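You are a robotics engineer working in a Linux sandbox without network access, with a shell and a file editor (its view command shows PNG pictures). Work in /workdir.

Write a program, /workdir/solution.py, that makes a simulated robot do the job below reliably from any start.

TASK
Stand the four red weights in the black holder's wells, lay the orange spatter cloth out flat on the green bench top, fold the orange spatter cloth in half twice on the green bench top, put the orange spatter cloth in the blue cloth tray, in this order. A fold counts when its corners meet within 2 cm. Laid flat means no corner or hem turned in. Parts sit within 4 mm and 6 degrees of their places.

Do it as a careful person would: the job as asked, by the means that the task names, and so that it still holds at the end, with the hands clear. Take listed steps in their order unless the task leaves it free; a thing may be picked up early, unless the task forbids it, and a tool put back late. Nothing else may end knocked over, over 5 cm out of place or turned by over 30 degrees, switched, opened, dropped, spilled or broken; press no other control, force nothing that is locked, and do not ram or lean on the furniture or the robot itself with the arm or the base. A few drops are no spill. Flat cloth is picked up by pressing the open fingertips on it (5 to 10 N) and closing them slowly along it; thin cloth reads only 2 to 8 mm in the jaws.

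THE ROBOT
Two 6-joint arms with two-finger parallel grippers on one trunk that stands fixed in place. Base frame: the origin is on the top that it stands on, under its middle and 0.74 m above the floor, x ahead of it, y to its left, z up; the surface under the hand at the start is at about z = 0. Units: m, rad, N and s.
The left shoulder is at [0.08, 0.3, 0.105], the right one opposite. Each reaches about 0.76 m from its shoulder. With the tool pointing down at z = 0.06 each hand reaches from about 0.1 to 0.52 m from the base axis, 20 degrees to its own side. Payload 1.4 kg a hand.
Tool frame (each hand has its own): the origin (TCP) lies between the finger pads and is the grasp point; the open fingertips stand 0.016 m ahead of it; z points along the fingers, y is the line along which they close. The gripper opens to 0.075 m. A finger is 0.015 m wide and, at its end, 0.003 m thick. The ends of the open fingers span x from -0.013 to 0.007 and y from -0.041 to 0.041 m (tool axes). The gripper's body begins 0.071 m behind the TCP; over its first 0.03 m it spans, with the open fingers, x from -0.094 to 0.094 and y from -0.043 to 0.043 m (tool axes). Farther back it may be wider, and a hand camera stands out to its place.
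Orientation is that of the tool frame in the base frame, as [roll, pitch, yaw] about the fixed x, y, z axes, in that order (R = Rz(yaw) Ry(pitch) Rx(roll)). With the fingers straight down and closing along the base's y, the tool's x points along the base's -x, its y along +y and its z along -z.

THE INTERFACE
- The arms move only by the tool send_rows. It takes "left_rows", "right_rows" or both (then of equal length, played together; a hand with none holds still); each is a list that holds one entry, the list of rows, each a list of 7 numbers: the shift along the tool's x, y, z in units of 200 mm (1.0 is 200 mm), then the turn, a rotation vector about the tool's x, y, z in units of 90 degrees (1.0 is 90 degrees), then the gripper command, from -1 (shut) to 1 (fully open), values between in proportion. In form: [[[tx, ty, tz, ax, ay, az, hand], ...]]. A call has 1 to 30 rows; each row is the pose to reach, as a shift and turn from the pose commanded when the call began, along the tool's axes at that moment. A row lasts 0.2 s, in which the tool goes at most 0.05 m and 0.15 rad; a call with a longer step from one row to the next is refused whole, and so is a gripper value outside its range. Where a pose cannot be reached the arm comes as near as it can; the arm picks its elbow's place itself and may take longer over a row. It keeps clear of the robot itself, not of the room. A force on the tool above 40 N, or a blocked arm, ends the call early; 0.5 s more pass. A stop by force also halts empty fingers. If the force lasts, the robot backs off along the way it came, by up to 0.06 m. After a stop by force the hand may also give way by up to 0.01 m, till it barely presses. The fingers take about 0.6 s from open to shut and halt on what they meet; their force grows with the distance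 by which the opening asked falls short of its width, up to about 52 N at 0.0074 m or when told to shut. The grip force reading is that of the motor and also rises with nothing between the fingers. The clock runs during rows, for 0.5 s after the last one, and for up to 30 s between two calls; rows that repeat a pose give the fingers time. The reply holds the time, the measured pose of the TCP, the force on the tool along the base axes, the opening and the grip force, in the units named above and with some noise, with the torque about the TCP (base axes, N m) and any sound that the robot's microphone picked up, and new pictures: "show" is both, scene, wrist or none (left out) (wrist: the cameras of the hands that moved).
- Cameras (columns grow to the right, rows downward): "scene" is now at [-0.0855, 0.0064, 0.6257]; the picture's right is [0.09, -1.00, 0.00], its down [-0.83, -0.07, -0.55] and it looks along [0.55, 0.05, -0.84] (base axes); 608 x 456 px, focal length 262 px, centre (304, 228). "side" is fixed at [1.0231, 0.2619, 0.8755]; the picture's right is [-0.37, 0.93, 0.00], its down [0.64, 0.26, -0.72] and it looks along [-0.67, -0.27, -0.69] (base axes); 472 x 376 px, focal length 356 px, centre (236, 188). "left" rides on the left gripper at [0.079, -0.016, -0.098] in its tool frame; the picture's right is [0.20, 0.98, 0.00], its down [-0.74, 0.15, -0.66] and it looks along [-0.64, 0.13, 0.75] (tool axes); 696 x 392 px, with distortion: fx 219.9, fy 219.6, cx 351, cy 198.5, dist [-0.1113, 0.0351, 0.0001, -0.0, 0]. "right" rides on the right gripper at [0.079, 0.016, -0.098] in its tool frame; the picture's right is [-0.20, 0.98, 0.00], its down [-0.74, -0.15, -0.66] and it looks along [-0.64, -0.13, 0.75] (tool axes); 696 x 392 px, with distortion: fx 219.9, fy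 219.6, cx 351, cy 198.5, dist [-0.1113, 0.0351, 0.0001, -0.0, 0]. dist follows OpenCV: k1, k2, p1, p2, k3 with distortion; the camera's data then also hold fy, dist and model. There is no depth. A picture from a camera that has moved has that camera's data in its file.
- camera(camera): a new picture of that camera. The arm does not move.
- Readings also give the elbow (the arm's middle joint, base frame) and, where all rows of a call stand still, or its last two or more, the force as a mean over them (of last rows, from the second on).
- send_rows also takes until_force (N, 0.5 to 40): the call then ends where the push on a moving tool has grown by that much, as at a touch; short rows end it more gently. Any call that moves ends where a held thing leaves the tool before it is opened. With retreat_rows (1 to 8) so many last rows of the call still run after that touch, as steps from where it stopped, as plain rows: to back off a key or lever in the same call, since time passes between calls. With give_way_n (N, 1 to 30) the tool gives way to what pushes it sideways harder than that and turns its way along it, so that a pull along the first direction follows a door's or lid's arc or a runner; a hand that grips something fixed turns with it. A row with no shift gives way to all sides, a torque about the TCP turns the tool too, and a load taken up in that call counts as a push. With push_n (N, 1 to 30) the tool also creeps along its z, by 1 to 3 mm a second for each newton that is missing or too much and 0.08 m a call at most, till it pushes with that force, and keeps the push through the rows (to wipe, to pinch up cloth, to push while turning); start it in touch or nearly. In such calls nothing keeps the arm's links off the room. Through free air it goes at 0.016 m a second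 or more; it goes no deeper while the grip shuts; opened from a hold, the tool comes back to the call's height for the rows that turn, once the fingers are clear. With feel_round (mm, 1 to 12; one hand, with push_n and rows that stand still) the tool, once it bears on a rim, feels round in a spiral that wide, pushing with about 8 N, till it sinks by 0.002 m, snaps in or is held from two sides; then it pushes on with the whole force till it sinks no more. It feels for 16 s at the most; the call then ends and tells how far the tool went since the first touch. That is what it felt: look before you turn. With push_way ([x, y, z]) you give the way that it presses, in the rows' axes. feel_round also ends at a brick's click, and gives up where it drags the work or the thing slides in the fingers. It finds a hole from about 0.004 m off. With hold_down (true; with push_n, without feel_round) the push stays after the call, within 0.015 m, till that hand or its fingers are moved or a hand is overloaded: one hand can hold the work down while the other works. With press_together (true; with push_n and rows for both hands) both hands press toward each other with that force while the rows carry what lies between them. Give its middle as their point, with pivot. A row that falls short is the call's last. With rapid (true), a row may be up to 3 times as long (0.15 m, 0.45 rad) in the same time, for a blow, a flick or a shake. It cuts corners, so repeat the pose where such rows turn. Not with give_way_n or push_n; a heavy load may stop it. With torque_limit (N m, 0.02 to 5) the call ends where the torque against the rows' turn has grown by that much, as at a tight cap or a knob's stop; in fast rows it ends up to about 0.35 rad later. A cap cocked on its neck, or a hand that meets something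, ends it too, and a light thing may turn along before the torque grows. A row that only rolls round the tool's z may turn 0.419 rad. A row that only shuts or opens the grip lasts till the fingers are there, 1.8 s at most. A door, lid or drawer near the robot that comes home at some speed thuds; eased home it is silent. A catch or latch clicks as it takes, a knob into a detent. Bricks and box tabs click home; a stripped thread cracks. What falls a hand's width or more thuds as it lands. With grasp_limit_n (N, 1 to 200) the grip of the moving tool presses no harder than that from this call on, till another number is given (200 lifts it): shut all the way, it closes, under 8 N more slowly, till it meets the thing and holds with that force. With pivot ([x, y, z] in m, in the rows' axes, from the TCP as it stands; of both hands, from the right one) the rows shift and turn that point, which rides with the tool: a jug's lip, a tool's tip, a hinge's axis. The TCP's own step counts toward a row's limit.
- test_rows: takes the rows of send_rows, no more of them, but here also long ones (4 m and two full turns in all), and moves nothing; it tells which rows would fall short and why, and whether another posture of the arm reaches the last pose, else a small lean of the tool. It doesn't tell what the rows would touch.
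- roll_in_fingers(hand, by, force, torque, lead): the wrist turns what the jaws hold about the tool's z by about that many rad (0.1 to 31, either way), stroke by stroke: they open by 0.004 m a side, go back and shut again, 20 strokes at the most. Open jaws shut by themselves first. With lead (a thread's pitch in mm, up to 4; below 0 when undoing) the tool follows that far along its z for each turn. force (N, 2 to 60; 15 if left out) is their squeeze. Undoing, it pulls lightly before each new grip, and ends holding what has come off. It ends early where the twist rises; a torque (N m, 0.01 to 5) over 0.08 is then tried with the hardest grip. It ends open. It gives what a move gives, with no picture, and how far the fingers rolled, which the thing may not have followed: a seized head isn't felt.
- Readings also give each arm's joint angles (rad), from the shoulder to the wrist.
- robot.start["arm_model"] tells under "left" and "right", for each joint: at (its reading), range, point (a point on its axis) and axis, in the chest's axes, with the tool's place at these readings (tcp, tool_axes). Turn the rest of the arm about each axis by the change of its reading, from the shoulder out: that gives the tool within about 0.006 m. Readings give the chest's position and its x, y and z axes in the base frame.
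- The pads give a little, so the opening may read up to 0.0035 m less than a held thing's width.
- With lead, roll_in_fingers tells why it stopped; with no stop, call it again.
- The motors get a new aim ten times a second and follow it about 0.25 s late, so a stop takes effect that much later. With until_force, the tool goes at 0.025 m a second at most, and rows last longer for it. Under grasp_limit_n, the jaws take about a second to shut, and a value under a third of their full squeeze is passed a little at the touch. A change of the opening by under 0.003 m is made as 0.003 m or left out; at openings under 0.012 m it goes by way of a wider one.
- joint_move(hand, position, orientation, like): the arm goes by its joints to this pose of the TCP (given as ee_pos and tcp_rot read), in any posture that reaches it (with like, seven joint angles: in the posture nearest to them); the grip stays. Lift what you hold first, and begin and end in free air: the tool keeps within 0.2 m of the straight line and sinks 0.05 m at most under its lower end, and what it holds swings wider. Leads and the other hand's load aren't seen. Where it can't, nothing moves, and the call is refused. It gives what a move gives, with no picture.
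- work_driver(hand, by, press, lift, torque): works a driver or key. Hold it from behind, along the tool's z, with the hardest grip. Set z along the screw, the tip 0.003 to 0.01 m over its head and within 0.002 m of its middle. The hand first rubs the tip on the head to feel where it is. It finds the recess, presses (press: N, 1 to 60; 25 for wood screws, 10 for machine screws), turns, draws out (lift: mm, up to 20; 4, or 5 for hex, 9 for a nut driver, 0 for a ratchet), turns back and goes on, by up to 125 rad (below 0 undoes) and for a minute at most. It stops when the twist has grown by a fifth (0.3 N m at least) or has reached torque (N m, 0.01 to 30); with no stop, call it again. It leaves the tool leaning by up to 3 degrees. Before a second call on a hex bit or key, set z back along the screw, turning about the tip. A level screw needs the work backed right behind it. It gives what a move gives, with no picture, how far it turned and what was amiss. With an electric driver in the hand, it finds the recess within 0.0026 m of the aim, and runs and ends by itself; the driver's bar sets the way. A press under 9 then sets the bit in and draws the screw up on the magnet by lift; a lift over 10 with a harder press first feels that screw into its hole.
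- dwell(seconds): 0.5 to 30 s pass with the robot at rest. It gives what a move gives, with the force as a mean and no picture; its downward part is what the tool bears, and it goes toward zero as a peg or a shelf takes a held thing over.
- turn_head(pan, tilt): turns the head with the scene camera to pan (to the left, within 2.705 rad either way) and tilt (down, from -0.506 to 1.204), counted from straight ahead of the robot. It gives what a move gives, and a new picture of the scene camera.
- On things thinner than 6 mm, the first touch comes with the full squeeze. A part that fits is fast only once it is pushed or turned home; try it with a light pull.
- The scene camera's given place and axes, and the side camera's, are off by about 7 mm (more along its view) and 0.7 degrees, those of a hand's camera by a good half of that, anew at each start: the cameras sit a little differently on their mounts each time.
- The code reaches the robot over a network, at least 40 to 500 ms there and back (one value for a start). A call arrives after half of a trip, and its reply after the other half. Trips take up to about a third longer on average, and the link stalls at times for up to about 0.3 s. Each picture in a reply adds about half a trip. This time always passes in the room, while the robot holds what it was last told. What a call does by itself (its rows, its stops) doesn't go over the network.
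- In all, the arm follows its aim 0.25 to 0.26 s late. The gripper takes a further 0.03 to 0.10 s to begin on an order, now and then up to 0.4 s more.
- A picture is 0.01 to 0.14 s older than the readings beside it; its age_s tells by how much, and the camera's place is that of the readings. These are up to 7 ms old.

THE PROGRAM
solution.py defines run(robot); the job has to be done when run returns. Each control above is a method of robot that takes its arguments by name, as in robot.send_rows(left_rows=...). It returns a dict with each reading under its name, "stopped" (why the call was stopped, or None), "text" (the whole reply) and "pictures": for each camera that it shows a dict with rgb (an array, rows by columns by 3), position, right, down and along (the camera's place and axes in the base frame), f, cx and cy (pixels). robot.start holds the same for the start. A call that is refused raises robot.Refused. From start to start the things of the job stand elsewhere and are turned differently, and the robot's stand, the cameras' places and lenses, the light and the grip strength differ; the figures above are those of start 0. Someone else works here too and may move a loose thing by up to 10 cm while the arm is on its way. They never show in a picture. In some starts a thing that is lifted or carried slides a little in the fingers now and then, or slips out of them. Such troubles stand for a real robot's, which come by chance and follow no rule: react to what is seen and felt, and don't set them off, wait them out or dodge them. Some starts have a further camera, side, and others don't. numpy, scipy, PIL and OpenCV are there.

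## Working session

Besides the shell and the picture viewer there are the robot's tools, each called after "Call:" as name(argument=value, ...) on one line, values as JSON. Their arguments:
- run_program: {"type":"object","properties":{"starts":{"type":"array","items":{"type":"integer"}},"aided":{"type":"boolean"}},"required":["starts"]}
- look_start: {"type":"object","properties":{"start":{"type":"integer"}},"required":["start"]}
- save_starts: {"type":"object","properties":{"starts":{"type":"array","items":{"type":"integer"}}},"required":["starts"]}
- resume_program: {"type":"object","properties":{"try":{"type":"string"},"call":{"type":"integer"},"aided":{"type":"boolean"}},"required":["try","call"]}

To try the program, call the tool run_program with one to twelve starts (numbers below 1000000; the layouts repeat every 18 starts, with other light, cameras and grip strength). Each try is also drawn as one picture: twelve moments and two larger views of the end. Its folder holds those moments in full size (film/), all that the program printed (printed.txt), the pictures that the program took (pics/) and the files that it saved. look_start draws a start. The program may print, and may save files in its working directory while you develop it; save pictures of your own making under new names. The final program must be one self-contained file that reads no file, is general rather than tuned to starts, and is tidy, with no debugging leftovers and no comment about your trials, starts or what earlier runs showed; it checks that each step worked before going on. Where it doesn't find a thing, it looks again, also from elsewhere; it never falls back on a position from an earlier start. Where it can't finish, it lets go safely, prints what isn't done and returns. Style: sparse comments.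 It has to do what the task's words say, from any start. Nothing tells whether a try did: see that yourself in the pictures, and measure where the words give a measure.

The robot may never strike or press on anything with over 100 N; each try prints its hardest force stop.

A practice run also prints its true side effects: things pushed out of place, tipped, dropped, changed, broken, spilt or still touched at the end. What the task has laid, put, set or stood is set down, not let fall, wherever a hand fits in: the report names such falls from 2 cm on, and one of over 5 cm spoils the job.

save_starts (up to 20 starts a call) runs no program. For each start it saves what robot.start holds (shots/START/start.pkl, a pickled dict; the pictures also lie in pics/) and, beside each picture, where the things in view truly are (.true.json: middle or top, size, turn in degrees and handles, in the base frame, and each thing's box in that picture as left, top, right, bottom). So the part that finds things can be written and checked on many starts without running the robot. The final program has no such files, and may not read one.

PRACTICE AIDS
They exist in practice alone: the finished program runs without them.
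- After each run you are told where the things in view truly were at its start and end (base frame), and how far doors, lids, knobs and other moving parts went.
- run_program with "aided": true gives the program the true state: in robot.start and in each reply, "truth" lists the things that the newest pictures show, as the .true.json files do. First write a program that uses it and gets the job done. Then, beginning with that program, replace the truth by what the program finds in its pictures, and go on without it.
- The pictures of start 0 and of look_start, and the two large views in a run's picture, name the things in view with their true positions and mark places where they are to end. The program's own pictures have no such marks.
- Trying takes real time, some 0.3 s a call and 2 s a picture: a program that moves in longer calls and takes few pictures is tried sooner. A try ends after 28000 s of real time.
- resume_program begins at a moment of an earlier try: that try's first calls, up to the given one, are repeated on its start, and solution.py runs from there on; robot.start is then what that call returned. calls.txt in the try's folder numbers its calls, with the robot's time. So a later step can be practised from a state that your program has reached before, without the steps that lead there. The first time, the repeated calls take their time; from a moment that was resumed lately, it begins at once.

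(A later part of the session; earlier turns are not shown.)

```bash
cd /workdir; cat src/6_cloth.py
```

```text
# ---------------------------------------------------------------- the cloth

HALF, NEARLY_OPEN = CLOTH_SIDE / 2, .55 * CLOTH_SIDE ** 2
WHOLE_RANGE = CLOTH_SIDE - .016, CLOTH_SIDE + .018
FOLDED_RANGE, PACKET_RANGE = (HALF - .035, HALF + .012), (HALF - .04, HALF + .025)

Grip = namedtuple('Grip', 'cost tip inward offset axes')


class Cloth:
    """Spreads, folds and stows the cloth; a picture after each step decides what comes next."""

    def __init__(self, rig, bench):
        self.rig, self.bench, self.hands = rig, bench, Hands(rig)
        self.folds = 0
        self.hem_tries = self.shifts = self.turned_corners = 0
        self.missed, self.closed_sides = [], []

    def put_away(self):
        for _ in range(40):
            self.rig.park(*self.rig.arms)
            view, patch = self.find()
            sheet = Sheet(view, patch)
            if self.folds == 2 and self.is_stowed(patch, sheet):
                return
            try:
                self.advance(patch, sheet)
            except Stopped:
                self.set_down()
        raise Unfinished('the cloth does not lie folded twice in the tray')

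    def find(self):
        for heading in (None, 1., 1.9):
            if heading:
                self.rig.park(*self.rig.arms, heading=heading)
            view = self.bench.survey()
            for arm in self.rig.arms:
                arm.obstacles = self.bench.obstacles
            patch = Patch(view)
            if patch.area > .004:
                return view, patch
        raise Unfinished('the cloth is not to be seen on the bench')

    def is_stowed(self, patch, sheet):
        return outside(self.bench.tray, TRAY.top[0], patch.rim).max() < .004 and sheet.measures(PACKET_RANGE, PACKET_RANGE, .02)

    def advance(self, patch, sheet):
        if sheet.measures(WHOLE_RANGE, WHOLE_RANGE, .016):
            self.folds = 0
            if not self.shift(sheet, self.place, 0., .02):
                grips = self.inspect(sheet)
                if grips:
                    self.fold_once(sheet, grips)
                else:
                    self.spread(patch)
        elif self.folds and sheet.measures(FOLDED_RANGE, WHOLE_RANGE, .018):
            self.folds = 1
            stance = self.straddle(sheet.centre, sheet.yaw)
            if stance[0] > .13 or not self.shift(sheet, *self.strip_place(), .005):
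                self.fold_again(sheet, *stance[1:])
        elif self.folds == 2 and sheet.measures(FOLDED_RANGE, FOLDED_RANGE, .022):
            if not self.line_up(sheet):
                self.stow(sheet)
        elif self.overhangs(patch) and self.shifts < 2:
            self.shifts += 1
            self.draw_back(patch)
        else:
            self.folds = self.shifts = 0
            self.spread(patch)

    def set_down(self):
        """After a mishap, lays what is still held back on the bench."""
        rig, hands = self.rig, self.hands
        held = [arm for arm in rig.arms if hands.holds(arm)]
        aloft = any(arm.pose[0][2] > .07 or arm.pose[0][0] > self.bench.edge for arm in held)
        keeper = max(held, key=lambda arm: -abs(arm.base[1] - self.place[1])) if aloft else None
        others = [arm for arm in rig.arms if arm is not keeper]
        rig.rise(*others)
        if keeper:
            rig.park(*others)
            hands.roll[keeper] = np.clip(-keeper.q[5] * keeper.axes[5] @ keeper.tcp_axes[:, 2], -1.6, 1.6)
            try:
                hands.carry({keeper: (at(self.place + [.08, 0], .42), None)},
                            {keeper: (np.array([.24, self.place[1] + .04 * keeper.side, .035]), None)}, pace=.03)
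                hands.let_go(keeper)
            except Stopped:
                rig.rise(keeper)
        rig.park(*rig.arms)

    @property
    def place(self):
        """Where the middle of the flat cloth belongs."""
        return np.array([self.bench.edge - HALF - .025, np.clip(0., *self.bench.lane(HALF + .035))])

    def shift(self, sheet, centre, yaw, tolerance):
        """Slides the cloth to a place by its leading hem, unless it is there or will not come nearer."""
        size = sheet.depths.mean(), sheet.widths.mean()
        off = norm(square(sheet.centre, sheet.yaw, size) - square(centre, yaw, size)).max()
        tight = self.bench.room(square(sheet.centre, sheet.yaw, size)) < 0 or sheet.corners[:, 0].max() > self.bench.edge - .004
        if off < tolerance * (1 if tight else 2) or self.shifts >= 2:
            self.shifts = 0
            return False
        self.shifts += 1
        self.slide(sheet.centre, sheet.yaw, size[0], centre, yaw)
        return True

    def slide(self, centre, yaw, depth, goal, goal_yaw):
        ahead = (depth / 2 - .05) * (1 if goal[0] > centre[0] + .01 else -1)
        self.hands.slide({arm: [(middle + ahead * towards(angle) + arm.side * .11 * across(towards(angle)), 0.)
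                                for middle, angle in ((centre, yaw), (goal, goal_yaw))] for arm in self.rig.arms})

    # -------- spreading

    def spread(self, patch):
        """Two neighbouring corners come by way of two opposite ones: the lowest point of a hanging cloth is a corner."""
        hands, (x, y) = self.hands, self.place
        hem = self.hem_corners(patch) if self.hem_tries < 3 else None
        self.hem_tries = self.hem_tries + 1 if hem else 0
        if hem:
            self.take(hem)
        else:
            arm = self.take_tip(patch)
            for _ in range(4):
                self.take_far_end(arm)
                span = hands.stretch(x, y, .34)
                if span > 1.16 * CLOTH_SIDE:
                    break
                hands.let_go(arm)
                self.rig.park(arm)
                arm = self.rig.other(arm)
            else:
                raise Stopped('opposite corners were not found')
            self.take_apex(span - .01)
        span = hands.stretch(x - .02, y, .42)
        if not .72 * CLOTH_SIDE < span < 1.07 * CLOTH_SIDE:
            raise Stopped('these are not neighbouring corners')
        self.lay_out(span - .005)

    def grip_near(self, arm, tip, inward, flat):
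        """The best pinch at a tip. A flat corner creases best alongside a hem; after a miss the other way is tried."""
        misses = sum(norm(tip - other) < .03 for other in self.missed)
        flat, deeper, options = flat != misses % 2, .005 * min(3, misses), []
        for twist in np.pi * arm.side * np.array((.25, .75) if flat else (0., 1.)):
            ridge = np.sign(np.cos(twist)) * towards(bearing(inward) + twist)
            offset = (.041 + deeper) * inward - .012 * ridge if flat else (.035 + deeper) * inward
            cost, axes = self.hands.stance(arm, tip + offset, bearing(inward) + twist, .15 if flat else .6)
            fingers = tip + offset + np.outer([-.03, 0, .03], across(ridge))
            walls = min(outside(self.bench.holder, HOLDER.top[0], fingers).min(), self.bench.edge + .005 - fingers[:, 0].max(),
                        np.abs(outside(self.bench.tray, TRAY.top[0] - .006, fingers)).min())
            options.append(Grip(cost + 3 * (walls < .004) + 2 * misses, tip, inward, offset, axes))
        return min(options, key=lambda grip: grip.cost)

    def hem_corners(self, patch):
        """The far corners of a cloth that lies nearly open, or else its near ones."""
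        options = []
        for ahead in (1, -1) if patch.area > NEARLY_OPEN else ():
            tips = {arm: patch.rim[np.argmax(patch.rim @ [ahead, arm.side])] for arm in self.rig.arms}
            span = norm(np.subtract(*tips.values()))
            if -.025 < span - CLOTH_SIDE < .03:
                grips = {arm: self.grip_near(arm, tip, patch.inward(tip), True) for arm, tip in tips.items()}
                liking = ahead * (-1 if self.hem_tries == 2 else 1)
                options.append((20 * abs(span - CLOTH_SIDE) - liking + sum(grip.cost for grip in grips.values()), grips))
        cost, grips = min(options, key=lambda option: option[0], default=(np.inf, None))
        return grips if cost < 3.5 else None

    def take_tip(self, patch):
        middle = patch.points.mean(0)
        tips = sorted(((fill - 2 * norm(tip - middle), tip, patch.inward(tip)) for tip, fill in patch.tips()),
                      key=lambda option: option[0])[:5] + [(1., middle, towards(0.))]
        options = [(rank + .08 * (arm is self.bench.holder_arm), arm, self.grip_near(arm, tip, inward, patch.area > NEARLY_OPEN))
                   for rank, tip, inward in tips for arm in self.rig.arms]
        _, arm, grip = min(options, key=lambda option: option[0] + .15 * option[2].cost)
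        self.take({arm: grip})
        return arm

    def take(self, grips):
        """Pinches just inside each tip, as the hand's own picture shows it."""
        hands = self.hands
        self.missed += [grip.tip for grip in grips.values()]
        if any(grip.axes is None for grip in grips.values()):
            raise Stopped('out of reach')
        poses = {arm: (grip.tip + grip.offset, grip.axes) for arm, grip in grips.items()}
        for arm, view in hands.hover(poses).items():
            grip = grips[arm]
            patch = Patch(view, grip.tip, (.11, .11))
            if not len(patch.points) or norm(patch.points - poses[arm][0]).min() > .02:
                raise Stopped('the cloth is not where it was')
            tips = [tip for tip, _ in patch.tips() if norm(tip - grip.tip) < .03 and patch.inward(tip) @ grip.inward > .5]
            if tips:
                tip = min(tips, key=lambda tip: norm(tip - grip.tip))
                change = bearing(patch.inward(tip)) - bearing(grip.inward)
                poses[arm] = tip + turn(UP * change)[:2, :2] @ grip.offset, grip.axes
            hands.twist[arm] = bearing(-grip.axes[:, 0]) - bearing(grip.inward)
        hands.pinch(poses, .04)
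        del self.missed[-len(grips):]

    def take_second(self, arm, tip, patch, flat):
        """Takes a tip while the other hand holds on; tells whether that worked."""
        rig = self.rig
        try:
            self.take({arm: self.grip_near(arm, tip, patch.inward(tip), flat)})
            return True
        except Stopped:
            self.hands.confirm([rig.other(arm)])
            if arm.adrift or arm.goal[0][2] < .1:
                rig.rise(arm)
                rig.park(arm)
            return False

    def take_far_end(self, arm):
        """Lets the cloth hang from one hand and draws it out along the bench; the other hand takes its end."""
        hands, length = self.hands, .55
        x = self.bench.edge - .04 * (arm is self.bench.tray_arm)
        top = np.array([x - .17, np.clip(self.place[1], -.04, .07) - .1 * arm.side, .52])
        hands.carry({arm: (at(.7 * arm.goal[0] + .3 * top, .22), None)})
        for attempt in range(4):
            end = np.array([x - .08, top[1] + .95 * length * arm.side, .33 * length])
            hands.carry({arm: (top, None)}, rest=4)
            hands.carry({arm: (at(top, .93 * length), None)}, {arm: (end, -arm.side * np.pi / 2)}, rest=1)
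            patch = Patch(self.rig.look())
            rim = patch.rim[(end[1] - patch.rim[:, 1]) * arm.side > .12]
            if len(rim):
                tip = rim[np.argmax(norm(rim - end[:2]))]
                if self.take_second(self.rig.other(arm), tip, patch, attempt % 2):
                    return
            length = np.clip(norm(at(tip, 0) - end) if len(rim) else 0., .34, .55)
        raise Stopped('no second corner could be taken')

    def take_apex(self, span):
        """Draws the doubled triangle in over the bench's edge; one hand lets go and takes the upper corner at its apex."""
        hands, edge, y = self.hands, self.bench.edge, self.place[1]
        arm = min(self.rig.arms, key=lambda arm: abs(arm.base[1] - y + .03))
        y = np.clip(y, -.1, .14) - .02 * arm.side
        hands.carry_both([(edge - .03, .33), (edge + .035, .28), (edge + .035, .19)], y, span, pace=.03, rest=2)
        hands.carry_both([(edge - .06, .12), (.25, .1)], y, span, pace=.03)
        hands.carry({arm: (np.array([.23, y + .11 * arm.side, .04]), None)})
        hands.let_go(arm)
        self.rig.park(arm)
        for _ in range(3):
            patch = Patch(self.rig.look())
            rim = patch.rim[np.abs(patch.rim[:, 1] - y) < .2]
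            if len(rim) and self.take_second(arm, rim[np.argmax(rim[:, 0])], patch, True):
                return
        raise Stopped('the third corner could not be taken')

    def lay_out(self, span):
        """Swings the lower hem in and lays the cloth away from it, so that the held corners drop over the bench's edge."""
        hands, edge, y = self.hands, self.bench.edge, self.place[1]
        x = max(edge - .335, .24)
        swing = [(x + .08, .435), (x + .04, .44), (x, .44), (x, .41), (x + .02, .37)]
        for attempt in range(3):
            down = np.linspace((x + .05, .33), (edge - .01, .08), 11), np.linspace((edge, .065), (edge + .07 - .02 * attempt, .035), 4)
            hands.carry_both([(x + .12, .435)], y, span, .7, pace=.025, rest=4)
            hands.carry_both(np.vstack([swing, *down]), y, span, .7, pace=.06, rapid=True, rest=1)
            patch = Patch(self.rig.look(), (edge - .25, y), (.24, .35))
            if patch.area > .25 * CLOTH_SIDE ** 2:
                hem = self.near_hem(patch, y)
                if hem.max() < edge - .285 or attempt and np.median(hem) < edge - .265 and patch.area > .5 * CLOTH_SIDE ** 2:
                    return hands.let_go(*self.rig.arms)
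        raise Stopped('the cloth has not opened')

    @staticmethod
    def near_hem(patch, y):
        return np.array([patch.points[np.abs(patch.points[:, 1] - y - aside) < .004, 0].min(initial=1.)
                         for aside in np.linspace(-.12, .12, 13)])

    def overhangs(self, patch):
        at_edge = patch.rim[patch.rim[:, 0] > self.bench.edge - .008, 1]
        return patch.area > .4 * CLOTH_SIDE ** 2 and len(at_edge) > 0 and np.ptp(at_edge) > .2

    def draw_back(self, patch):
        y = np.percentile(patch.points[:, 1], [3, 97]).mean()
        self.slide(np.array([np.percentile(self.near_hem(patch, y), 70) + HALF, y]), 0., CLOTH_SIDE, self.place - [.015, 0], 0.)

    # -------- folding: lifted by its middle line, the cloth hangs with its corners together

    def inspect(self, sheet):
        """Looks at the corners from over the middle of each side; gives the grips there, if none is turned in."""
        hands, grips, turned = self.hands, {}, []
        for arm in self.rig.arms:
            hands.facing[arm], hands.lean[arm] = 1, 0.
            point = self.side_middle(arm, sheet)
            grips[arm] = point, hands.upright(arm, point, sheet.yaw - arm.side * np.pi / 2)
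        for arm, view in hands.hover(grips).items():
            grips[arm] = grips[arm][0] - [1.2, 1.] * sheet.drift(view, self.bench.boxes), grips[arm][1]
            turned += [sheet.turned_in(view, k) for k in ((2, 3) if arm.side > 0 else (0, 1))]
        if max(turned) < .009 + .002 * self.turned_corners:
            return grips
        self.turned_corners += 1
        return None

    def fold_once(self, sheet, grips):
        hands = self.hands
        centre, yaw = self.strip_place()
        hands.pinch(grips, .04, tries=3)
        left, right = (grips[arm][0] for arm in self.rig.arms)
        span, middle = norm(left - right) + .01, (left + right) / 2
        hands.together(hands.abreast(at(middle + [.02, 0], .12), sheet.yaw, span, 0., .02),
                       hands.abreast(at(middle + [.05, 0], .27), 0., span, .3))
        self.folds = 1
        self.lay_fold(span, centre + [0, middle[1] - sheet.centre[1]], yaw)

    @staticmethod
    def side_middle(arm, sheet):
        right, left = sheet.corners[:2].mean(0), sheet.corners[2:].mean(0)
        middle, bow = (left, sheet.bows[2]) if arm.side > 0 else (right, sheet.bows[0])
        return middle + arm.side * (.018 - bow) * unit(right - left) - [.0025, 0]

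    def straddle(self, centre, yaw):
        """Two hands one behind the other on a strip: the room between the arms, the far arm and its lean."""
        best = 0., None, None
        for far in self.rig.arms:
            near, out = self.rig.other(far), (HALF / 2 - .018) * towards(yaw)
            lean = next((lean for lean in np.arange(0, .55, .1) if self.hands.can_touch(far, centre + out, tool(yaw, lean))), None)
            if lean is not None and self.hands.can_touch(near, centre - out, tool(yaw, .6)):
                a, b = (arm.links(arm.solve(self.hands.touching(point, R, .015), R)[0])[0] for arm, point, R
                        in ((far, centre + out, tool(yaw, lean)), (near, centre - out, tool(yaw, .6))))
                room = min(norm(a[3:] - b[2]).min(), norm(b[3:] - a[2]).min(), .18) - .02 * lean
                best = max(best, (room, far, lean), key=lambda option: option[0])
        return best

    def strip_place(self):
        """A place for the strip from which both hands can take it for the second fold."""
        best, y = (-1., np.array([.335, self.place[1]]), 0.), self.place[1]
        options = itertools.product((0., .08, -.08, .16, -.16), (.335, .36, .385), (0., .015, -.015, .03, -.03))
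        for yaw, x, aside in sorted(options, key=lambda option: 2 * abs(option[0]) + 3 * option[1] + 2 * abs(option[2])):
            centre = np.array([x, y + aside])
            outline = cloth_outline(square(centre, yaw, (HALF, CLOTH_SIDE)))[1][:, :2]
            squeeze = max(0., .012 - self.bench.room(outline))
            if .15 - 2 * squeeze > best[0]:
                score = min(self.straddle(centre, yaw)[0], .15) - 2 * squeeze - .03 * abs(yaw)
                best = max(best, (score, centre, yaw), key=lambda option: option[0])
            if best[0] > .147:
                break
        return best[1:]

    def fold_again(self, sheet, far, lean):
        rig, hands = self.rig, self.hands
        if far is None:
            self.folds = 0
            raise Stopped('the strip is out of reach')
        near, ahead = rig.other(far), towards(sheet.yaw)
        hands.facing, hands.lean = {far: -1, near: 1}, {far: -lean, near: .6}
        points = {far: sheet.corners[[1, 2]].mean(0) + (sheet.bows[1] - .02) * ahead,
                  near: sheet.corners[[0, 3]].mean(0) - (sheet.bows[3] - .014) * ahead}
        view = hands.come_in(near, points[near], tool(sheet.yaw, .3), .07)
        grips = {near: (points[near] - sheet.drift(view, self.bench.boxes), tool(sheet.yaw, .6))}
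        rig.go(near, *rig.route(near, at(near.base + [.28, 0], .14), tool(0., .2)), rest=0)
        view = hands.come_in(far, points[far] - .09 * ahead, tool(sheet.yaw, lean), .067)
        grips[far] = points[far] - sheet.drift(view, self.bench.boxes), tool(sheet.yaw, lean)
        rig.go(far, Step(hands.touching(*grips[far], .03)), rest=0)
        hands.come_in(near, *grips[near], .035)
        hands.pinch(grips, OPEN, tries=3)
        span, middle = norm(grips[far][0] - grips[near][0]) + .008, (grips[far][0] + grips[near][0]) / 2
        centre = np.array([self.bench.edge - .14, np.clip(.05 * far.side, *self.bench.lane(HALF / 2 + .03))])
        yaw, steps = sheet.yaw - far.side * np.pi / 2, []
        for share, onward, z in ((.08, 0., .1), (.35, 0., .245), (.55, .55, .26), (.75, .75, .26), (1., 1., .26)):
            hands.lean[far] = -lean + onward * (lean + .1)
            steps.append(hands.abreast(at(middle + onward * (centre - middle), z), yaw * (1 - share), span, .45 * share, .025))
        hands.together(*steps)
        self.folds, self.closed_sides = 2, [np.pi, near.side * np.pi / 2]
        self.lay_fold(span, centre, 0.)

    def lay_fold(self, span, centre, yaw):
        """Draws the hanging halves in over the bench's edge, which keeps their hems from turning under."""
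        hands, edge, ahead = self.hands, self.bench.edge, towards(yaw)
        end = centre - .09 * ahead
        y = end[1] + .3 * ahead[1]
        hands.together(*(hands.abreast([edge + x, y, z], 0., span, tilt)
                         for x, z, tilt in ((-.075, .27, .5), (.035, .25, .7), (.04, .13, .7))), rest=2)
        hands.together(hands.abreast([edge - .025, y, .05], 0., span, .7, .02),
                       hands.abreast([edge - .115, .7 * y + .3 * end[1], .035], .4 * yaw, span, .6, .02),
                       hands.abreast(at(end + .03 * ahead, .025), yaw, span, .5, .02),
                       hands.abreast(at(end, .02), yaw, span, .5, .01), rest=1)
        away = [hands.abreast(at(end - .03 * ahead, z), yaw, span, .5, pace) for z, pace in ((.028, .008), (.07, .04))]
        self.rig.move({arm: [Step(jaw=arm.width * 2.5 + .01), *(steps[arm] for steps in away)] for arm in self.rig.arms}, rest=0)

    # -------- into the tray

    @property
    def way_in(self):
        return nearest_side(self.bench.tray[2], self.bench.tray_arm.side * np.pi / 2)

    def leading_side(self, sheet):
        """The bearing of the closed side that is to go first; open hems would be tucked under."""
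        self.closed_sides = [nearest_side(sheet.yaw, side) for side in self.closed_sides]
        return min(self.closed_sides, key=lambda side: abs(wrap(side - self.way_in)))

    def line_up(self, sheet):
        """Turns and slides the packet till it faces the tray squarely, unless it does."""
        arm, way = self.bench.tray_arm, towards(self.way_in)
        angle = wrap(self.way_in - self.leading_side(sheet))
        goal = self.bench.tray[:2] - .3 * way
        goal[0] = np.clip(goal[0], .29, self.bench.edge - .15)
        if abs(angle) < .2 and abs((goal - sheet.centre) @ across(way)) < .05 or self.shifts >= 3:
            self.shifts = 0
            return False
        self.shifts += 1
        heading = arm.heading((sheet.centre + goal) / 2) - angle / 2
        self.hands.slide({arm: [(sheet.centre + share * (goal - sheet.centre), heading + share * angle)
                                for share in np.linspace(0, 1, 5)]}, OPEN)
        self.closed_sides = [side + angle for side in self.closed_sides]
        return True

    def stow(self, sheet):
        """Pinches all layers near the leading side, trails the packet over the rim and smooths the ridge out again."""
        rig, hands, bench, arm = self.rig, self.hands, self.bench, self.bench.tray_arm

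        def step(point, way, height, pace=.02):
            R = hands.upright(arm, point, bearing(way) - arm.side * np.pi / 2)
            return Step(hands.touching(point, R, height), R, press=0., pace=pace)

        lead = towards(self.leading_side(sheet))
        point = sheet.centre + (np.sort((sheet.corners - sheet.centre) @ lead)[2:].mean() - .062) * lead
        R = step(point, lead, 0.).R
        view = hands.hover({arm: (point, R)}, .06)[arm]
        point = point - sheet.drift(view, bench.boxes)
        hands.pinch({arm: (point, R)}, OPEN, least=.006)
        bench.survey()
        way, tray = towards(self.way_in), bench.tray[:2]
        rig.go(arm, step(point + .02 * lead, lead, .035, .01), step(tray - .21 * way, way, .062), step(tray - .03 * way, way, .06),
               step(tray + .04 * way, way, .04), step(tray + .03 * way, way, .005, .008), Step(press=7., rows=2))
        hands.confirm([arm])
        rig.go(arm, Step(arm.goal[0] + at(.018 * way, 0), jaw=OPEN, rows=8), Step(press=0.), Step(arm.goal[0] + at(.018 * way, .06), pace=.015))
```

```bash
cd /workdir; cat src/4_weights.py src/7_main.py
```

```text
# ---------------------------------------------------------------- weights

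CARRY_HEIGHT = .037


class Weights:
    """Stands the weights in the wells, one at a time, guided by the hand's camera."""

    def __init__(self, rig, bench):
        self.rig, self.bench, self.arm = rig, bench, bench.holder_arm
        self.seated, self.tried = set(), []
        self.foot = self.lean = None

    def stand_all(self):
        rig = self.rig
        for _ in range(24):
            rig.park(*rig.arms)
            found = self.find(self.bench.survey(), 20)
            wells = self.bench.wells
            self.seated = {k for k in self.seated if any(norm(xy - wells[k]) < .02 for xy in found)}
            if len(self.seated) == 4:
                return
            try:
                loose = self.loose(found) or self.search()
                if loose:
                    xy = min(loose, key=lambda xy: norm(xy - self.bench.holder[:2]) + .1 * self.tries_at(xy))
                    self.fetch(xy, found)
            except Stopped:
                rig.rise(self.arm)
        raise Unfinished('not all weights stand in the wells')

    def find(self, view, least):
        found = []
        for blob in view.blobs('red', least):
            high, low = (np.median(view.on_level(blob, z), 0) for z in (.02, .01))
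            if norm(low - self.bench.holder[:2]) < .6:
                found.append(high if self.on_holder(high) else low)
        return found

    def on_holder(self, xy):
        return outside(self.bench.holder, HOLDER.top[0], xy) < .008

    def tries_at(self, xy):
        return sum(norm(xy - other) < .025 for other in self.tried)

    def loose(self, found):
        return [xy for xy in found if all(norm(xy - self.bench.wells[k]) > .02 for k in self.seated)]

    def search(self):
        arm = self.arm
        for heading in (-.5, 0., .5, 1.):
            heading *= -arm.side
            step = at(arm.base + .36 * towards(heading), .15), tool(heading, .3)
            loose = self.loose(self.find(self.rig.go(arm, *self.rig.route(arm, *step), look=True), 60))
            if loose:
                return loose
        return []

    def axes_at(self, xy):
        """The hand's axes, swivelled where its camera would meet the arm's base."""
        arm = self.arm
        options = [tool(arm.heading(xy) + swivel * arm.side, self.lean) for swivel in (0, -.5, .5, -1., 1., -1.4, 1.4)]
        inner = at(xy - .008 * unit(xy - arm.base), KNOB_HEIGHT)
        return next((R for R in options if arm.has_room(inner, R)), options[0])

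    def hand_at(self, xy, z, back=0.):
        R = self.axes_at(xy)
        return at(xy, z) - back * R[:, 2], R

    def holding_at(self, xy, z):
        R = self.axes_at(xy)
        return at(xy, z) - R @ self.foot, R

    def lean_for(self, xy):
        for self.lean in np.arange(.07, 1.9, .07):
            if all(self.arm.reaches(*self.hand_at(xy + .01 * unit(xy - self.arm.base), z)) for z in (.03, .09)):
                return
        raise Unfinished('a weight is out of reach')

    def fetch(self, xy, found):
        rig, arm, tries = self.rig, self.arm, self.tries_at(xy)
        self.tried.append(xy)
        for attempt in range(4):
            self.lean_for(xy)
            steps = rig.route(arm, *self.hand_at(xy, KNOB_HEIGHT, .055))
            view = rig.go(arm, *steps[-1 if attempt else 0:], Step(jaw=.052), look=True)
            near = self.loose(self.find(view, 120))
            if not near:
                return
            xy, aimed = min(near, key=lambda other: norm(other - xy)), xy
            if norm(xy - aimed) < .015:
                break
        else:
            return
        wells = self.bench.wells
        if self.on_holder(xy):
            if not self.check(view, norm(wells - xy).argmin()):
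                self.pull_out(xy, *posture_of(view, xy, WELL_FLOOR), tries)
            return
        foot, count = self.foot_in(view, xy)
        if count < 12 or count < 15 and tries % 2:
            centre, axis = posture_of(view, xy, 0.)
            if axis[2] < .5:
                return self.stand_up(centre, axis)
        others = [other for other in found + near if norm(other - xy) > .03]
        rest = np.mean(self.loose(others) + [xy], 0)
        free = [k for k in set(range(4)) - self.seated if arm.reaches(*self.hand_at(wells[k], KNOB_HEIGHT + WELL_FLOOR))]
        if not self.grip(foot):
            return
        if free:
            k = max(free, key=lambda k: norm(wells[k] - rest))
            self.carry(wells[k], others)
            self.seat(k)
        else:
            self.set_aside()

    def pull_out(self, xy, centre, axis, tries):
        """Takes a weight off the holder: by its disc if it lies, by its knob if it is wedged in a well."""
        if (axis[2] < .7) != (tries % 3 == 2):
            self.close_on(centre, axis, 200.)
            self.foot = self.arm.goal[1].T @ (at(centre, WELL_FLOOR) - self.arm.pose[0])
            return self.set_aside() if self.arm.width > DISC_HEIGHT else self.release()
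        for lean in .01, 0., -.01:
            if self.grip(at(xy + lean * unit(xy - self.arm.base), WELL_FLOOR + .004), .005):
                return self.set_aside()

    def stand_up(self, centre, axis):
        """Lifted by its knob in a light grip, a lying weight swings upright."""
        rig, arm = self.rig, self.arm
        try:
            self.close_on(centre + .034 * axis, axis, 4.5)
            p, inward = arm.goal[0], at(-.025 * unit(axis[:2]), 0)
            rig.go(arm, Step(at(p + inward / 2, .058), pace=.01), Step(at(p + inward, .062), pace=.01), Step(rows=3),
                   Step(at(p + inward, .045), pace=.006), rest=2)
        finally:
            rig.grip([arm], [.045, .045], 200.)
        self.release()

    def close_on(self, point, axis, force):
        """Shuts the fingers' ends on a point of a fallen weight, across its axis."""
        arm = self.arm
        roll = wrap(2 * (bearing(axis) - arm.heading(point))) / 2
        options = [tool(arm.heading(point), lean, roll + more) for lean in np.arange(0, .9, .1) for more in (0, -np.pi, np.pi)]
        R = next((R for R in options if all(arm.reaches(point - back * R[:, 2], R) for back in (0., .05))), options[0])
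        self.rig.go(arm, Step(point - .06 * R[:, 2], R, .058), rest=0)
        self.approach(point - .009 * R[:, 2], R)
        self.rig.grip([arm], [0.] * 3, force)

    @staticmethod
    def foot_in(view, xy):
        """A standing weight's foot, and how well it fits; its size in the picture tells how far the arm has sagged."""
        foot, count = fit_outlines(lambda x: [(view, disc_outline(x, view.place))], at(xy, .003), np.array([.008, .008, .004]),
                                   (6, 4, 2), search=10)
        return foot + (view.place - foot) * (np.clip(foot[2], -.001, .011) - foot[2]) / (view.place[2] - foot[2]), count[0]

    def approach(self, goal, R):
        aim = goal
        for _ in range(2):
            self.rig.go(self.arm, Step(aim - .025 * R[:, 2], R), Step(aim, pace=.01), rest=2)
            miss = goal - self.arm.pose[0]
            if norm(miss) < .0035:
                break
            aim = aim + miss

    def grip(self, foot, tolerance=.0025):
        rig, arm = self.rig, self.arm
        self.approach(*self.hand_at(foot[:2], foot[2] + KNOB_HEIGHT))
        rig.go(arm, Step(jaw=.02, rows=3), Step(jaw=0., rows=3))
        p, R = arm.pose
        self.foot = R.T @ (foot - p) * [1, 0, 1]
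        if abs(arm.width - KNOB_WIDTH) > tolerance:
            self.release()
            return False
        return True

    def carry(self, goal, others):
        """Goes round the other things, low over the bench, and over them only if there is no way round."""
        arm, view = self.arm, self.bench.view
        start = arm.pose[0][:2]
        cloth = np.argwhere(view.masks['orange'][::3, ::3])[:, ::-1] * 3.
        things = np.vstack([view.on_level(cloth, .02), np.reshape(others, (-1, 2))])
        things = things[norm(things - start) < .5]
        wanted = min(.044, norm(things - start).min(initial=1.) - .002)
        inner = min(.18, norm(np.array([start, goal]) - arm.base).min() - .012)
        grid = np.mgrid[-.2:.21:.02, -.2:.21:.02].reshape(2, -1).T + (start + goal) / 2
        paths = [[goal]] + [[via, goal] for via in grid[np.argsort(norm(grid - start) + norm(grid - goal))]]
        for path in paths:
            if all(gap_to_path(things, a, b) > wanted and gap_to_path(arm.base[None], a, b) > inner
                   and arm.reaches(*self.holding_at(b, CARRY_HEIGHT)) for a, b in zip([start] + path, path)):
                z = CARRY_HEIGHT
                break
        else:
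            path, z = [goal], .062
        self.rig.go(arm, Step(arm.goal[0] + UP * (z - (arm.goal[0] + arm.goal[1] @ self.foot)[2]), pace=.015),
                    *(Step(*self.holding_at(xy, z), pace=.025) for xy in path))
        if arm.width < KNOB_WIDTH / 2:
            raise Stopped('the weight slipped out')

    def set_aside(self):
        rig, arm = self.rig, self.arm
        chart = Chart(self.bench.view)
        spots = np.array([arm.base + reach * towards(heading)
                          for reach in (.24, .3, .36, .42) for heading in np.arange(-1.1, 1.15, .1)])
        spot = spots[np.argmax(np.minimum(chart.room(chart['green'] > .5, spots), .06) - .05 * norm(spots - arm.pose[0][:2]))]
        self.carry(spot, self.bench.wells[list(self.seated)])
        rig.go(arm, Step(*self.holding_at(spot, 0.), press=7., pace=.008), rest=3)
        self.release()

    def release(self):
        p, R = self.arm.goal
        return self.rig.go(self.arm, Step(press=0., rows=2), Step(jaw=min(OPEN, self.arm.width + .024), rows=4), Step(p + .015 * UP, pace=.01),
                           Step(p + .015 * UP - .03 * R[:, 2]), look=True)

    def holder_in(self, view):
        """The wells' floors as this picture shows them."""
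        guess = np.r_[self.bench.holder, 0.]
        x, count = fit_outlines(lambda x: [(view, box_outline(HOLDER, x[:3], view.place, x[3]))], guess,
                                np.array([.004, .004, .015, .002]), (8, 4, 2))
        x = x if count[0] >= 12 else guess
        return np.c_[wells_of(x), np.full(4, x[3] + WELL_FLOOR)]

    def offset(self, view, k):
        """From the held weight's foot to the floor of its well; None if it does not hang upright."""
        well = self.holder_in(view)[k]
        p, R = view.hand
        foot, count = fit_outlines(lambda x: [(view, disc_outline(x, view.place))], p + R @ self.foot, .003, (5, 3, 2),
                                   search=16)
        if count[0] >= 10:
            self.foot = R.T @ (foot - p)
        return well - (p + R @ self.foot) if count[0] >= 7 else None

    def seat(self, k):
        """Each correction comes down the same way again, so that the joints' friction repeats itself."""
        rig, arm = self.rig, self.arm
        depth, out = HOLDER.height - WELL_FLOOR, unit(self.bench.wells[k] - arm.base)
        aim, R = self.holding_at(self.bench.wells[k], HOLDER.height + .006)
        swing, lead = at(.006 * across(out), .02), at(.0013 * out + .0005 * arm.side * across(out), 0)
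        looks = misses = 0
        while looks < 8 and misses < 3:
            view = rig.go(arm, Step(aim + swing, R, press=0.), Step(aim + .012 * UP, pace=.005), Step(aim, pace=.005),
                          rest=2, look=True)
            offset = self.offset(view, k)
            if offset is None:
                break
            offset = offset + lead
            aim = aim + offset + (depth + .005) * UP
            if norm(offset[:2]) > .0011 + .0002 * looks or offset[2] > -depth - .0015:
                looks += 1
                continue
            seated = arm.pose[0] + offset
            rig.go(arm, Step(arm.goal[0] + at(offset[:2] / 2, offset[2]), pace=.005), rest=2)
            pushed = arm.pose[0] - seated
            if pushed[2] < .4 * depth:
                self.check(self.release(), k)
                return
            looks, misses = 0, misses + 1
            lead[:2] += np.clip(pushed[:2] / 3, -.0012, .0012)
            self.straighten()
        self.set_aside()

    def straighten(self):
        """A weight that has met a well's rim hangs tilted; pressing it on the holder's middle rights it."""
        arm = self.arm
        p, R = self.holding_at(self.bench.holder[:2], HOLDER.height)
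        self.rig.go(arm, Step(at(arm.goal[0], p[2] + .018), pace=.01), Step(p + .018 * UP, R, pace=.02),
                    Step(p, pace=.006), Step(press=7., rows=2), Step(rows=2), Step(p + .02 * UP, press=0., pace=.01))

    def check(self, view, k):
        """An upright weight fills its well with red, but for the part that its knob hides."""
        well = self.holder_in(view)[k]
        xy, count = fit_outlines(lambda x: [(view, disc_outline(at(x, well[2]), view.place, sunk=True))],
                                 well[:2], .004, (5, 3))
        chart = Chart(view, well[2] + DISC_HEIGHT, .0005, xy - .03, xy + .03)
        red = chart.points(np.argwhere(chart['red'] > .5)[:, ::-1]) - xy
        if count[0] >= 12 and norm(xy - well[:2]) < .004 and .55 < len(red) * chart.cell ** 2 / (np.pi * DISC_RADIUS ** 2) < .96:
            if norm(red.mean(0) - .005 * unit(view.place[:2] - xy)) < .003:
                self.seated.add(k)
        return k in self.seated


def run(robot):
    rig = Rig(robot)
    bench = Bench(rig)
    cloth = Cloth(rig, bench)
    left_to_do = ['stand the weights in the wells', 'spread the cloth, fold it twice and put it in the tray']
    try:
        bench.calibrate()
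        weights = Weights(rig, bench)
        weights.stand_all()
        left_to_do.pop(0)
        cloth.put_away()
        left_to_do = ['stand the weights in the wells again']
        weights.stand_all()
        print('Done.')
    except (Unfinished, Stopped) as problem:
        print(f'Stopped: {problem}. Not done: {"; ".join(left_to_do)}.')
        try:
            cloth.set_down()
        except Stopped as problem:
            print(f'The hands could not be parked: {problem}.')
```

```bash
cd /workdir; cat src/2_vision.py src/2_vision_cloth.py
```

```text
# ---------------------------------------------------------------- pictures

class View:
    """A picture with its colour classes and its camera's corrected pose."""

    def __init__(self, picture, arm=None):
        self.rgb = picture['rgb']
        self.focal = np.array([picture['f'], picture.get('fy', picture['f'])])
        self.centre = np.array([picture['cx'], picture['cy']]) - .5
        self.bend = picture.get('dist', (0., 0.))[:2]
        if arm:
            self.q = arm.q
            self.mount(arm)
        else:
            self.place = np.array(picture['position'])
            self.axes = Rotation.from_matrix([picture[k] for k in ('right', 'down', 'along')]).as_matrix()
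        self.classify()

    def classify(self):
        """Colours are balanced on the bench's green; at a glancing angle the cloth looks pale."""
        r, g, b = cv2.GaussianBlur(self.rgb.astype(np.float32), (0, 0), .7).transpose(2, 0, 1)
        warm, cold, level = (r - g) / (r + g + 10), (b - g) / (b + g + 10), 90.
        bench = (warm < -.07) & (cold < .03) & (g > 30)
        if bench.sum() > 3000:
            warm, cold, level = warm - np.median(warm[bench]) - .13, cold - np.median(cold[bench]) - .095, np.median(g[bench])
        green, red = (warm < -.08) & (cold < .08), (warm > .35) & (cold > -.17)
        pale = (warm > .08) & (cold < -.4 * warm) & (r > 1.3 * level) & (cv2.dilate(red.astype(np.uint8), np.ones((9, 9))) == 0)
        grey, dim = (np.abs(warm) < .1) & (np.abs(cold) < .17), green & (g < .5 * level)
        self.masks = {'green': green, 'bench': green & ~dim, 'blue': (warm < -.1) & (cold > .12), 'red': red, 'grey': grey,
                      'orange': (warm > .14) & (cold < -.17) | pale, 'black': grey & (r + g + b < 390) | dim,
                      'ground': (warm < -.04) | (warm < .06) & (g > level)}
        self.contrast = {'blue': g - b, 'red': g - r, 'orange': g - r, 'grey': g - r, 'black': 1.7 * g - r}

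    def mount(self, arm, error=None):
        self.hand = p, R = arm.true(self.q, error)[:2]
        self.place, self.axes = p + R @ arm.lens_place, arm.lens_turn @ R.T

    def corrected(self, error):
        view = object.__new__(View)
        view.__dict__.update(self.__dict__)
        view.place, view.axes = self.place + error[3:] @ self.axes, turn(error[:3]) @ self.axes
        return view

    def project(self, points):
        local = (points - self.place) @ self.axes.T
        flat = local[..., :2] / np.maximum(local[..., 2:], 1e-3)
        r2 = (flat ** 2).sum(-1, keepdims=True)
        return flat * (1 + self.bend[0] * r2 + self.bend[1] * r2 ** 2) * self.focal + self.centre

    def rays(self, pixels):
        flat = seen = (pixels - self.centre) / self.focal
        for _ in range(10):
            r2 = (flat ** 2).sum(-1, keepdims=True)
            flat = seen / (1 + self.bend[0] * r2 + self.bend[1] * r2 ** 2)
        return np.concatenate([flat, np.ones_like(flat[..., :1])], -1) @ self.axes

    def on_level(self, pixels, z=0.):
        rays = self.rays(pixels)
        return (self.place + rays * (z - self.place[2]) / np.minimum(rays[..., 2:], -1e-3))[..., :2]

    def blobs(self, colour, least):
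        count, labels, stats, _ = cv2.connectedComponentsWithStats(self.masks[colour].astype(np.uint8))
        return [np.argwhere(labels == k)[:, ::-1] for k in range(1, count) if stats[k, cv2.CC_STAT_AREA] >= least]


class Chart:
    """A picture seen from above, on one level."""

    def __init__(self, view, z=0., cell=.005, low=(-.1, -.85), high=(.8, .85)):
        self.view, self.low, self.cell = view, np.array(low), cell
        x, y = (np.arange(a, b, cell) for a, b in zip(low, high))
        points = np.stack(np.broadcast_arrays(x[None], y[:, None], z), -1)
        self.pixels = np.clip(view.project(points), -9999, 9999).astype(np.float32)

    def __getitem__(self, colour):
        return cv2.remap(self.view.masks[colour].astype(np.float32), self.pixels, None, cv2.INTER_LINEAR)

    def points(self, cells):
        return self.low + self.cell * np.asarray(cells)

    def cells(self, points):
        return (points - self.low) / self.cell

    def room(self, free, points):
        """How far the points lie inside a mask."""
        mask = np.pad(free[1:-1, 1:-1].astype(np.uint8), 1)
        return self.cell * sample(cv2.distanceTransform(mask, cv2.DIST_L2, 5), self.cells(points))


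def sample(image, pixels):
    return map_coordinates(image.astype(np.float32), [pixels[..., 1], pixels[..., 0]], order=1)


Box = namedtuple('Box', 'colour top foot height')
HOLDER = Box('black', np.array([.1435, .1435]), np.array([.1435, .1435]), .017)
TRAY = Box('blue', np.array([.281, .281]), np.array([.274, .274]), .026)
PLATE = Box('grey', np.array([.07, .198]), np.array([.07, .198]), .002)
WELL_PITCH, WELL_FLOOR = .073, .005
DISC_RADIUS, DISC_HEIGHT, KNOB_HEIGHT, KNOB_WIDTH = .02, .012, .043, .021
WEIGHT_PARTS = ((-.006, .0205), (.006, .0205), (.01, .009)), ((.02, .0105), (.04, .0105))  # heights and radii
CLOTH_SIDE = .41
RED_BLEED = .8  # pixels by which red spreads beyond its edges


def wells_of(holder):
    return square(holder, holder[2], WELL_PITCH)


def box_outline(box, pose, eye, level=0.):
    """Colour, points and anticlockwise tangents of a box's outline as seen from the eye."""
    points, tangents = [], []
    for k in range(4):
        out = towards(pose[2] + k * np.pi / 2)
        beyond = (eye[:2] - pose[:2]) @ out - box.top[k % 2] / 2
        shows_foot = beyond * box.height / (eye[2] - box.height) > (box.top - box.foot)[k % 2] / 2
        size, z = (box.foot, 0.) if shows_foot else (box.top, box.height)
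        along = np.linspace(-.42, .42, 20)[:, None] * size[1 - k % 2] * across(out)
        points.append(np.c_[pose[:2] + out * size[k % 2] / 2 + along, np.full(20, z + level)])
        tangents.append(np.tile(at(across(out), 0), (20, 1)))
    return box.colour, np.vstack(points), np.vstack(tangents)


def disc_outline(foot, eye, sunk=False):
    low, high = np.linspace(-1.3, 1.3, 15), np.linspace(1.75, 2.2, 3)
    rim = towards(bearing(eye - foot) + np.r_[low, high, -high]).T
    points = np.c_[DISC_RADIUS * rim, np.r_[np.full(15, sunk * DISC_HEIGHT), np.full(6, DISC_HEIGHT)]]
    return 'red', foot + points, np.c_[across(rim), np.zeros(len(rim))]


def cloth_outline(corners, bows=np.zeros(4), shares=np.linspace(.04, .96, 30)):
    hems = np.roll(corners, -1, 0) - corners
    bulges = np.sin(np.pi * shares)[:, None] * (bows[:, None] * across(unit(hems)))[:, None]
    points = (corners[:, None] + shares[:, None] * hems[:, None] - bulges).reshape(-1, 2)
    tangents = np.repeat(unit(hems), len(shares), 0)
    return 'orange', np.c_[points, np.full(len(points), .002)], np.c_[tangents, np.zeros(len(points))]


def outline_pixels(view, outline):
    pixels = view.project(outline[1])
    return pixels, across(unit(view.project(outline[1] + 1e-4 * outline[2]) - pixels))


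def borders(view, colour):
    return view.masks[colour], ~view.masks['red'] if colour == 'red' else view.masks['ground' if colour == 'orange' else 'bench']


def best_shift(view, outline, reach):
    pixels, normals = outline_pixels(view, outline)
    steps = np.arange(-reach, reach + 1, 2)
    shifts = np.array(list(itertools.product(steps, steps)))
    inside, outside = borders(view, outline[0])
    score = sum((sample(inside, pixels + shifts[:, None] - d * normals)
                 * sample(outside, pixels + shifts[:, None] + d * normals)).sum(1) for d in (4, 8))
    return shifts[np.argmax(score - .05 * norm(shifts))]


def find_edges(view, outline, reach, shift=0):
    pixels, normals = outline_pixels(view, outline)
    pixels = pixels + shift
    steps = np.arange(-reach - 3, reach + 3.01, .5)
    lines = pixels[:, None] + steps[None, :, None] * normals[:, None]
    inside, outside = (sample(mask, lines) > .7 for mask in borders(view, outline[0]))
    profile = sample(view.contrast[outline[0]], lines)
    slope = profile[:, 2:] - profile[:, :-2]
    valid = slope[:, 5:-5] * inside[:, :-12] * outside[:, 12:]
    near = valid.argmax(1)[:, None] + 5 + np.arange(-4, 5)
    weight = np.maximum(np.take_along_axis(slope, near, 1), 0) ** 2 + 1e-9
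    offset = (weight * steps[1:-1][near]).sum(1) / weight.sum(1) - RED_BLEED * (outline[0] == 'red')
    limits = np.array(view.rgb.shape[1::-1]) - 1
    seen = ((lines[:, [0, -1]] > 0) & (lines[:, [0, -1]] < limits)).all((1, 2))
    return pixels + offset[:, None] * normals, normals, seen & (valid.max(1) > 2)


def fit_outlines(sights, guess, spread, reaches, search=0):
    """Fits the numbers that sights(x) turns into (view, outline) pairs; also counts each outline's matches."""
    x = guess = np.array(guess, float)
    for reach in reaches:
        found = [find_edges(view, outline, reach, best_shift(view, outline, search) if search else 0)
                 for view, outline in sights(x)]
        search, soft = 0, max(.4, reach / 3)

        def misses(x):
            return [((view.project(outline[1]) - pixels) * normals).sum(1)[good]
                    for (view, outline), (pixels, normals, good) in zip(sights(x), found)]

        def cost(z):
            miss = np.concatenate(misses(guess + z * spread))
            return np.r_[np.sign(miss) * soft * np.sqrt(np.log1p((miss / (soft * stretch)) ** 2)) * stretch, .6 * z]

        for stretch in (10, 1) if reach > 6 else (1,):
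            x = guess + spread * least_squares(cost, (x - guess) / spread, max_nfev=8).x
    return x, [int((np.abs(miss) < max(1.2, .4 * reaches[-1])).sum()) for miss in misses(x)]


def find_box(view, box):
    """Rough pose of a square thing on the bench, or None."""
    chart = Chart(view, box.height / 2)
    inside, green = chart[box.colour], chart['green']
    half, best = box.top[0] / 2, (0, None)
    steps = np.arange(-int(1.6 * half / chart.cell), int(1.6 * half / chart.cell) + 1) * chart.cell
    for yaw in np.arange(-np.pi / 4, np.pi / 4, .07):
        x, y = np.meshgrid(steps, steps)
        out = np.maximum(np.abs(x * np.cos(yaw) + y * np.sin(yaw)), np.abs(y * np.cos(yaw) - x * np.sin(yaw))) - half
        core, ring = (out < 0) * 1., ((out > .002) & (out < .022)) * 1.
        filled = cv2.filter2D(inside, -1, core / core.sum()) - 2 * cv2.filter2D(green, -1, core / core.sum())
        score = np.maximum(filled, 0) * cv2.filter2D(green, -1, ring / ring.sum())
        if score.max() > best[0]:
            best = score.max(), np.r_[chart.points(np.unravel_index(score.argmax(), score.shape)[::-1]), yaw]
    return best[1] if best[0] > .15 else None


def posture_of(view, xy, ground):
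    """The middle of a fallen weight's disc and its axis, by the silhouette that fits best."""
    blob = min(view.blobs('red', 120), key=lambda blob: norm(view.on_level(blob.mean(0), .015) - xy))
    origin, ring = np.round(blob.mean(0)) - 80, towards(np.arange(0, 2 * np.pi, .3)).T
    red, bare = (cv2.getRectSubPix(view.masks[colour].astype(np.uint8), (161, 161), (origin + 80).tolist()) > 0
                 for colour in ('red', 'bench'))

    def silhouette(points):
        hull = cv2.convexHull(np.round(16 * (view.project(points) - origin)).astype(np.int32))
        return cv2.fillConvexPoly(np.zeros(red.shape, np.uint8), hull, 1, shift=4) > 0

    options = []
    for tilt, heading in [(0., 0.), *itertools.product((.4, .9, 1.5, 1.88, 2.35), np.arange(0, 2 * np.pi, .16))]:
        axes = turn(tilt * at(across(towards(heading)), 0)).T
        parts = [np.vstack([height * axes[2] + radius * ring @ axes[:2] for height, radius in part]) for part in WEIGHT_PARTS]
        z = ground - np.vstack(parts)[:, 2].min()
        centre = at(view.on_level(blob.mean(0), z), z)
        for _ in range(2):
            disc, knob = (silhouette(centre + part) for part in parts)
            disc &= ~(knob & (axes[2] @ (view.place - centre) > 0))
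            score = (disc & red).sum() / (disc | red).sum() - .3 * bare[knob].mean()
            shift = blob.mean(0) - origin - np.argwhere(disc).mean(0)[::-1]
            centre = at(view.on_level(view.project(centre) + shift, z), z)
        options.append((score, centre, axes[2]))
    return max(options, key=lambda option: option[0])[1:]


def find_fingertip(view, expected):
    """The pixel of a fingertip in front of a plain coloured ground, or None."""
    x, y = np.round(expected).astype(int) - 26
    patch = cv2.GaussianBlur(view.rgb[y:y + 56, x:x + 52].astype(np.float32), (0, 0), .8)
    chroma = patch - patch.mean(2, keepdims=True)
    contrast = chroma @ unit(np.median(chroma[:30].reshape(-1, 3), 0))
    ground, finger = np.percentile(contrast, 60), np.percentile(contrast[-10:], 8)
    if ground - finger < 7:
        return None
    mask = cv2.resize(contrast, None, fx=4, fy=4, interpolation=cv2.INTER_CUBIC) < (ground + finger) / 2
    _, labels, stats, _ = cv2.connectedComponentsWithStats(mask.astype(np.uint8))
    rows, columns = np.nonzero(labels == 1 + stats[1:, cv2.CC_STAT_AREA].argmax())
    top = rows.min()
    if top < 12 or top > 175 or not (14 < (rows == top + 16).sum() < 56 and (rows == top + 48).sum() < 95):
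        return None
    return np.array([x + (columns[rows < top + 6].mean() - 1.5) / 4, y + (top - 1.5) / 4])


class Patch:
    """The cloth's silhouette on one level, as far as a picture shows it."""

    def __init__(self, view, centre=(.35, 0.), half=(.45, .8), z=.002):
        self.chart = chart = Chart(view, z, .002, np.subtract(centre, half), np.add(centre, half))
        count, labels, stats, _ = cv2.connectedComponentsWithStats((chart['orange'] > .5).astype(np.uint8))
        areas = stats[:, cv2.CC_STAT_AREA] * (np.arange(count) > 0)
        self.mask = (areas >= max(.15 * areas.max(), 40))[labels].astype(np.uint8)
        self.points = chart.points(np.argwhere(self.mask)[:, ::-1])
        self.area = len(self.points) * chart.cell ** 2
        contours = cv2.findContours(self.mask, cv2.RETR_EXTERNAL, cv2.CHAIN_APPROX_NONE)[0]
        self.cells = np.vstack([np.zeros((0, 1, 2), int), *contours])[:, 0]
        self.rim = chart.points(self.cells)

    def inward(self, point, radius=.045):
        return unit(self.points[norm(self.points - point) < radius].mean(0) - point)

    def tips(self):
        """The points that stick out, each with the share of cloth round it: a quarter at a right angle."""
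        x, y = self.cells.T
        fills = []
        for size in (21, 41):
            disc = cv2.getStructuringElement(cv2.MORPH_ELLIPSE, (size, size)).astype(np.float32)
            fills.append(cv2.filter2D(self.mask.astype(np.float32), -1, disc / disc.sum())[y, x])
        fill, tips = np.mean(fills, 0), []
        for k in np.argsort(fill):
            if fill[k] < .42 and fill[k] <= fill[norm(self.rim - self.rim[k]) < .025].min() and all(
                    norm(self.rim[k] - tip) > .025 for tip, _ in tips):
                tips.append((self.rim[k], fill[k]))
        return tips


class Sheet:
    """The cloth as a quadrilateral with bowed hems; its depth runs along its yaw, its width across."""

    def __init__(self, view, patch):
        centre, size, angle = cv2.minAreaRect(patch.rim.astype(np.float32))
        quarters = round(angle / 90)
        box = square(np.array(centre), np.radians(angle - 90 * quarters), size[::-1] if quarters % 2 else size)
        x = fit_outlines(lambda x: [(view, cloth_outline(x[:8].reshape(4, 2), x[8:]))], np.r_[box.ravel(), np.zeros(4)],
                         np.repeat([.01, .006], [8, 4]), (5, 3, 2))[0]
        self.corners, self.bows = corners, bows = x[:8].reshape(4, 2), x[8:]
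        hems = np.roll(corners, -1, 0) - corners
        self.depths, self.widths = norm(hems[::2]), norm(hems[1::2])
        self.centre, self.yaw = corners.mean(0), bearing(hems[0] - hems[2] - across(hems[1] - hems[3]))
        outline = cloth_outline(corners, bows, np.linspace(0, 1, 100))[1][:, :2]
        gaps = norm(outline[:, None] - patch.rim)
        rounding = .008 * (norm(outline[:, None] - corners).min(1) < .02)
        self.flaw = max(gaps.min(0).max(), (gaps.min(1) - rounding).max(), np.abs(bows).max())

    def measures(self, depth, width, flaw):
        return (self.flaw < flaw and depth[0] < self.depths.min() and self.depths.max() < depth[1]
                and width[0] < self.widths.min() and self.widths.max() < width[1])

    def turned_in(self, view, k):
        """How much is missing of a corner's right angle, in a hand's picture."""
        corner = self.corners[k]
        rim = (Patch(view, corner, (.09, .09)).rim - corner) @ np.linalg.inv(unit(corner - self.corners[[k - 1, k - 3]]))
        if not len(rim):
            return np.inf
        rim = rim[norm(rim - rim[rim.sum(1).argmax()]) < .045]
        return (rim.max(0).sum() - rim.sum(1).max()) / np.sqrt(2)

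    def drift(self, view, boxes):
        """How far the fingertips truly lie from where they are reckoned to be, by their hand's picture."""
        outlines = [cloth_outline(self.corners, self.bows)] + [box_outline(box, pose, view.place) for box, pose in boxes]
        x, counts = fit_outlines(lambda x: [(view.corrected(x), outline) for outline in outlines], np.zeros(6),
                                 np.repeat([.015, .012], 3), (20, 10, 6))
        seen, tip = view.corrected(x), view.hand[0] + TIP * view.hand[1][:, 2]
        drift = (seen.place + view.axes @ (tip - view.place) @ seen.axes - tip)[:2]
        if counts[0] < 20 or norm(drift) > .035:
            raise Stopped('the cloth is not where it was')
        return drift
```

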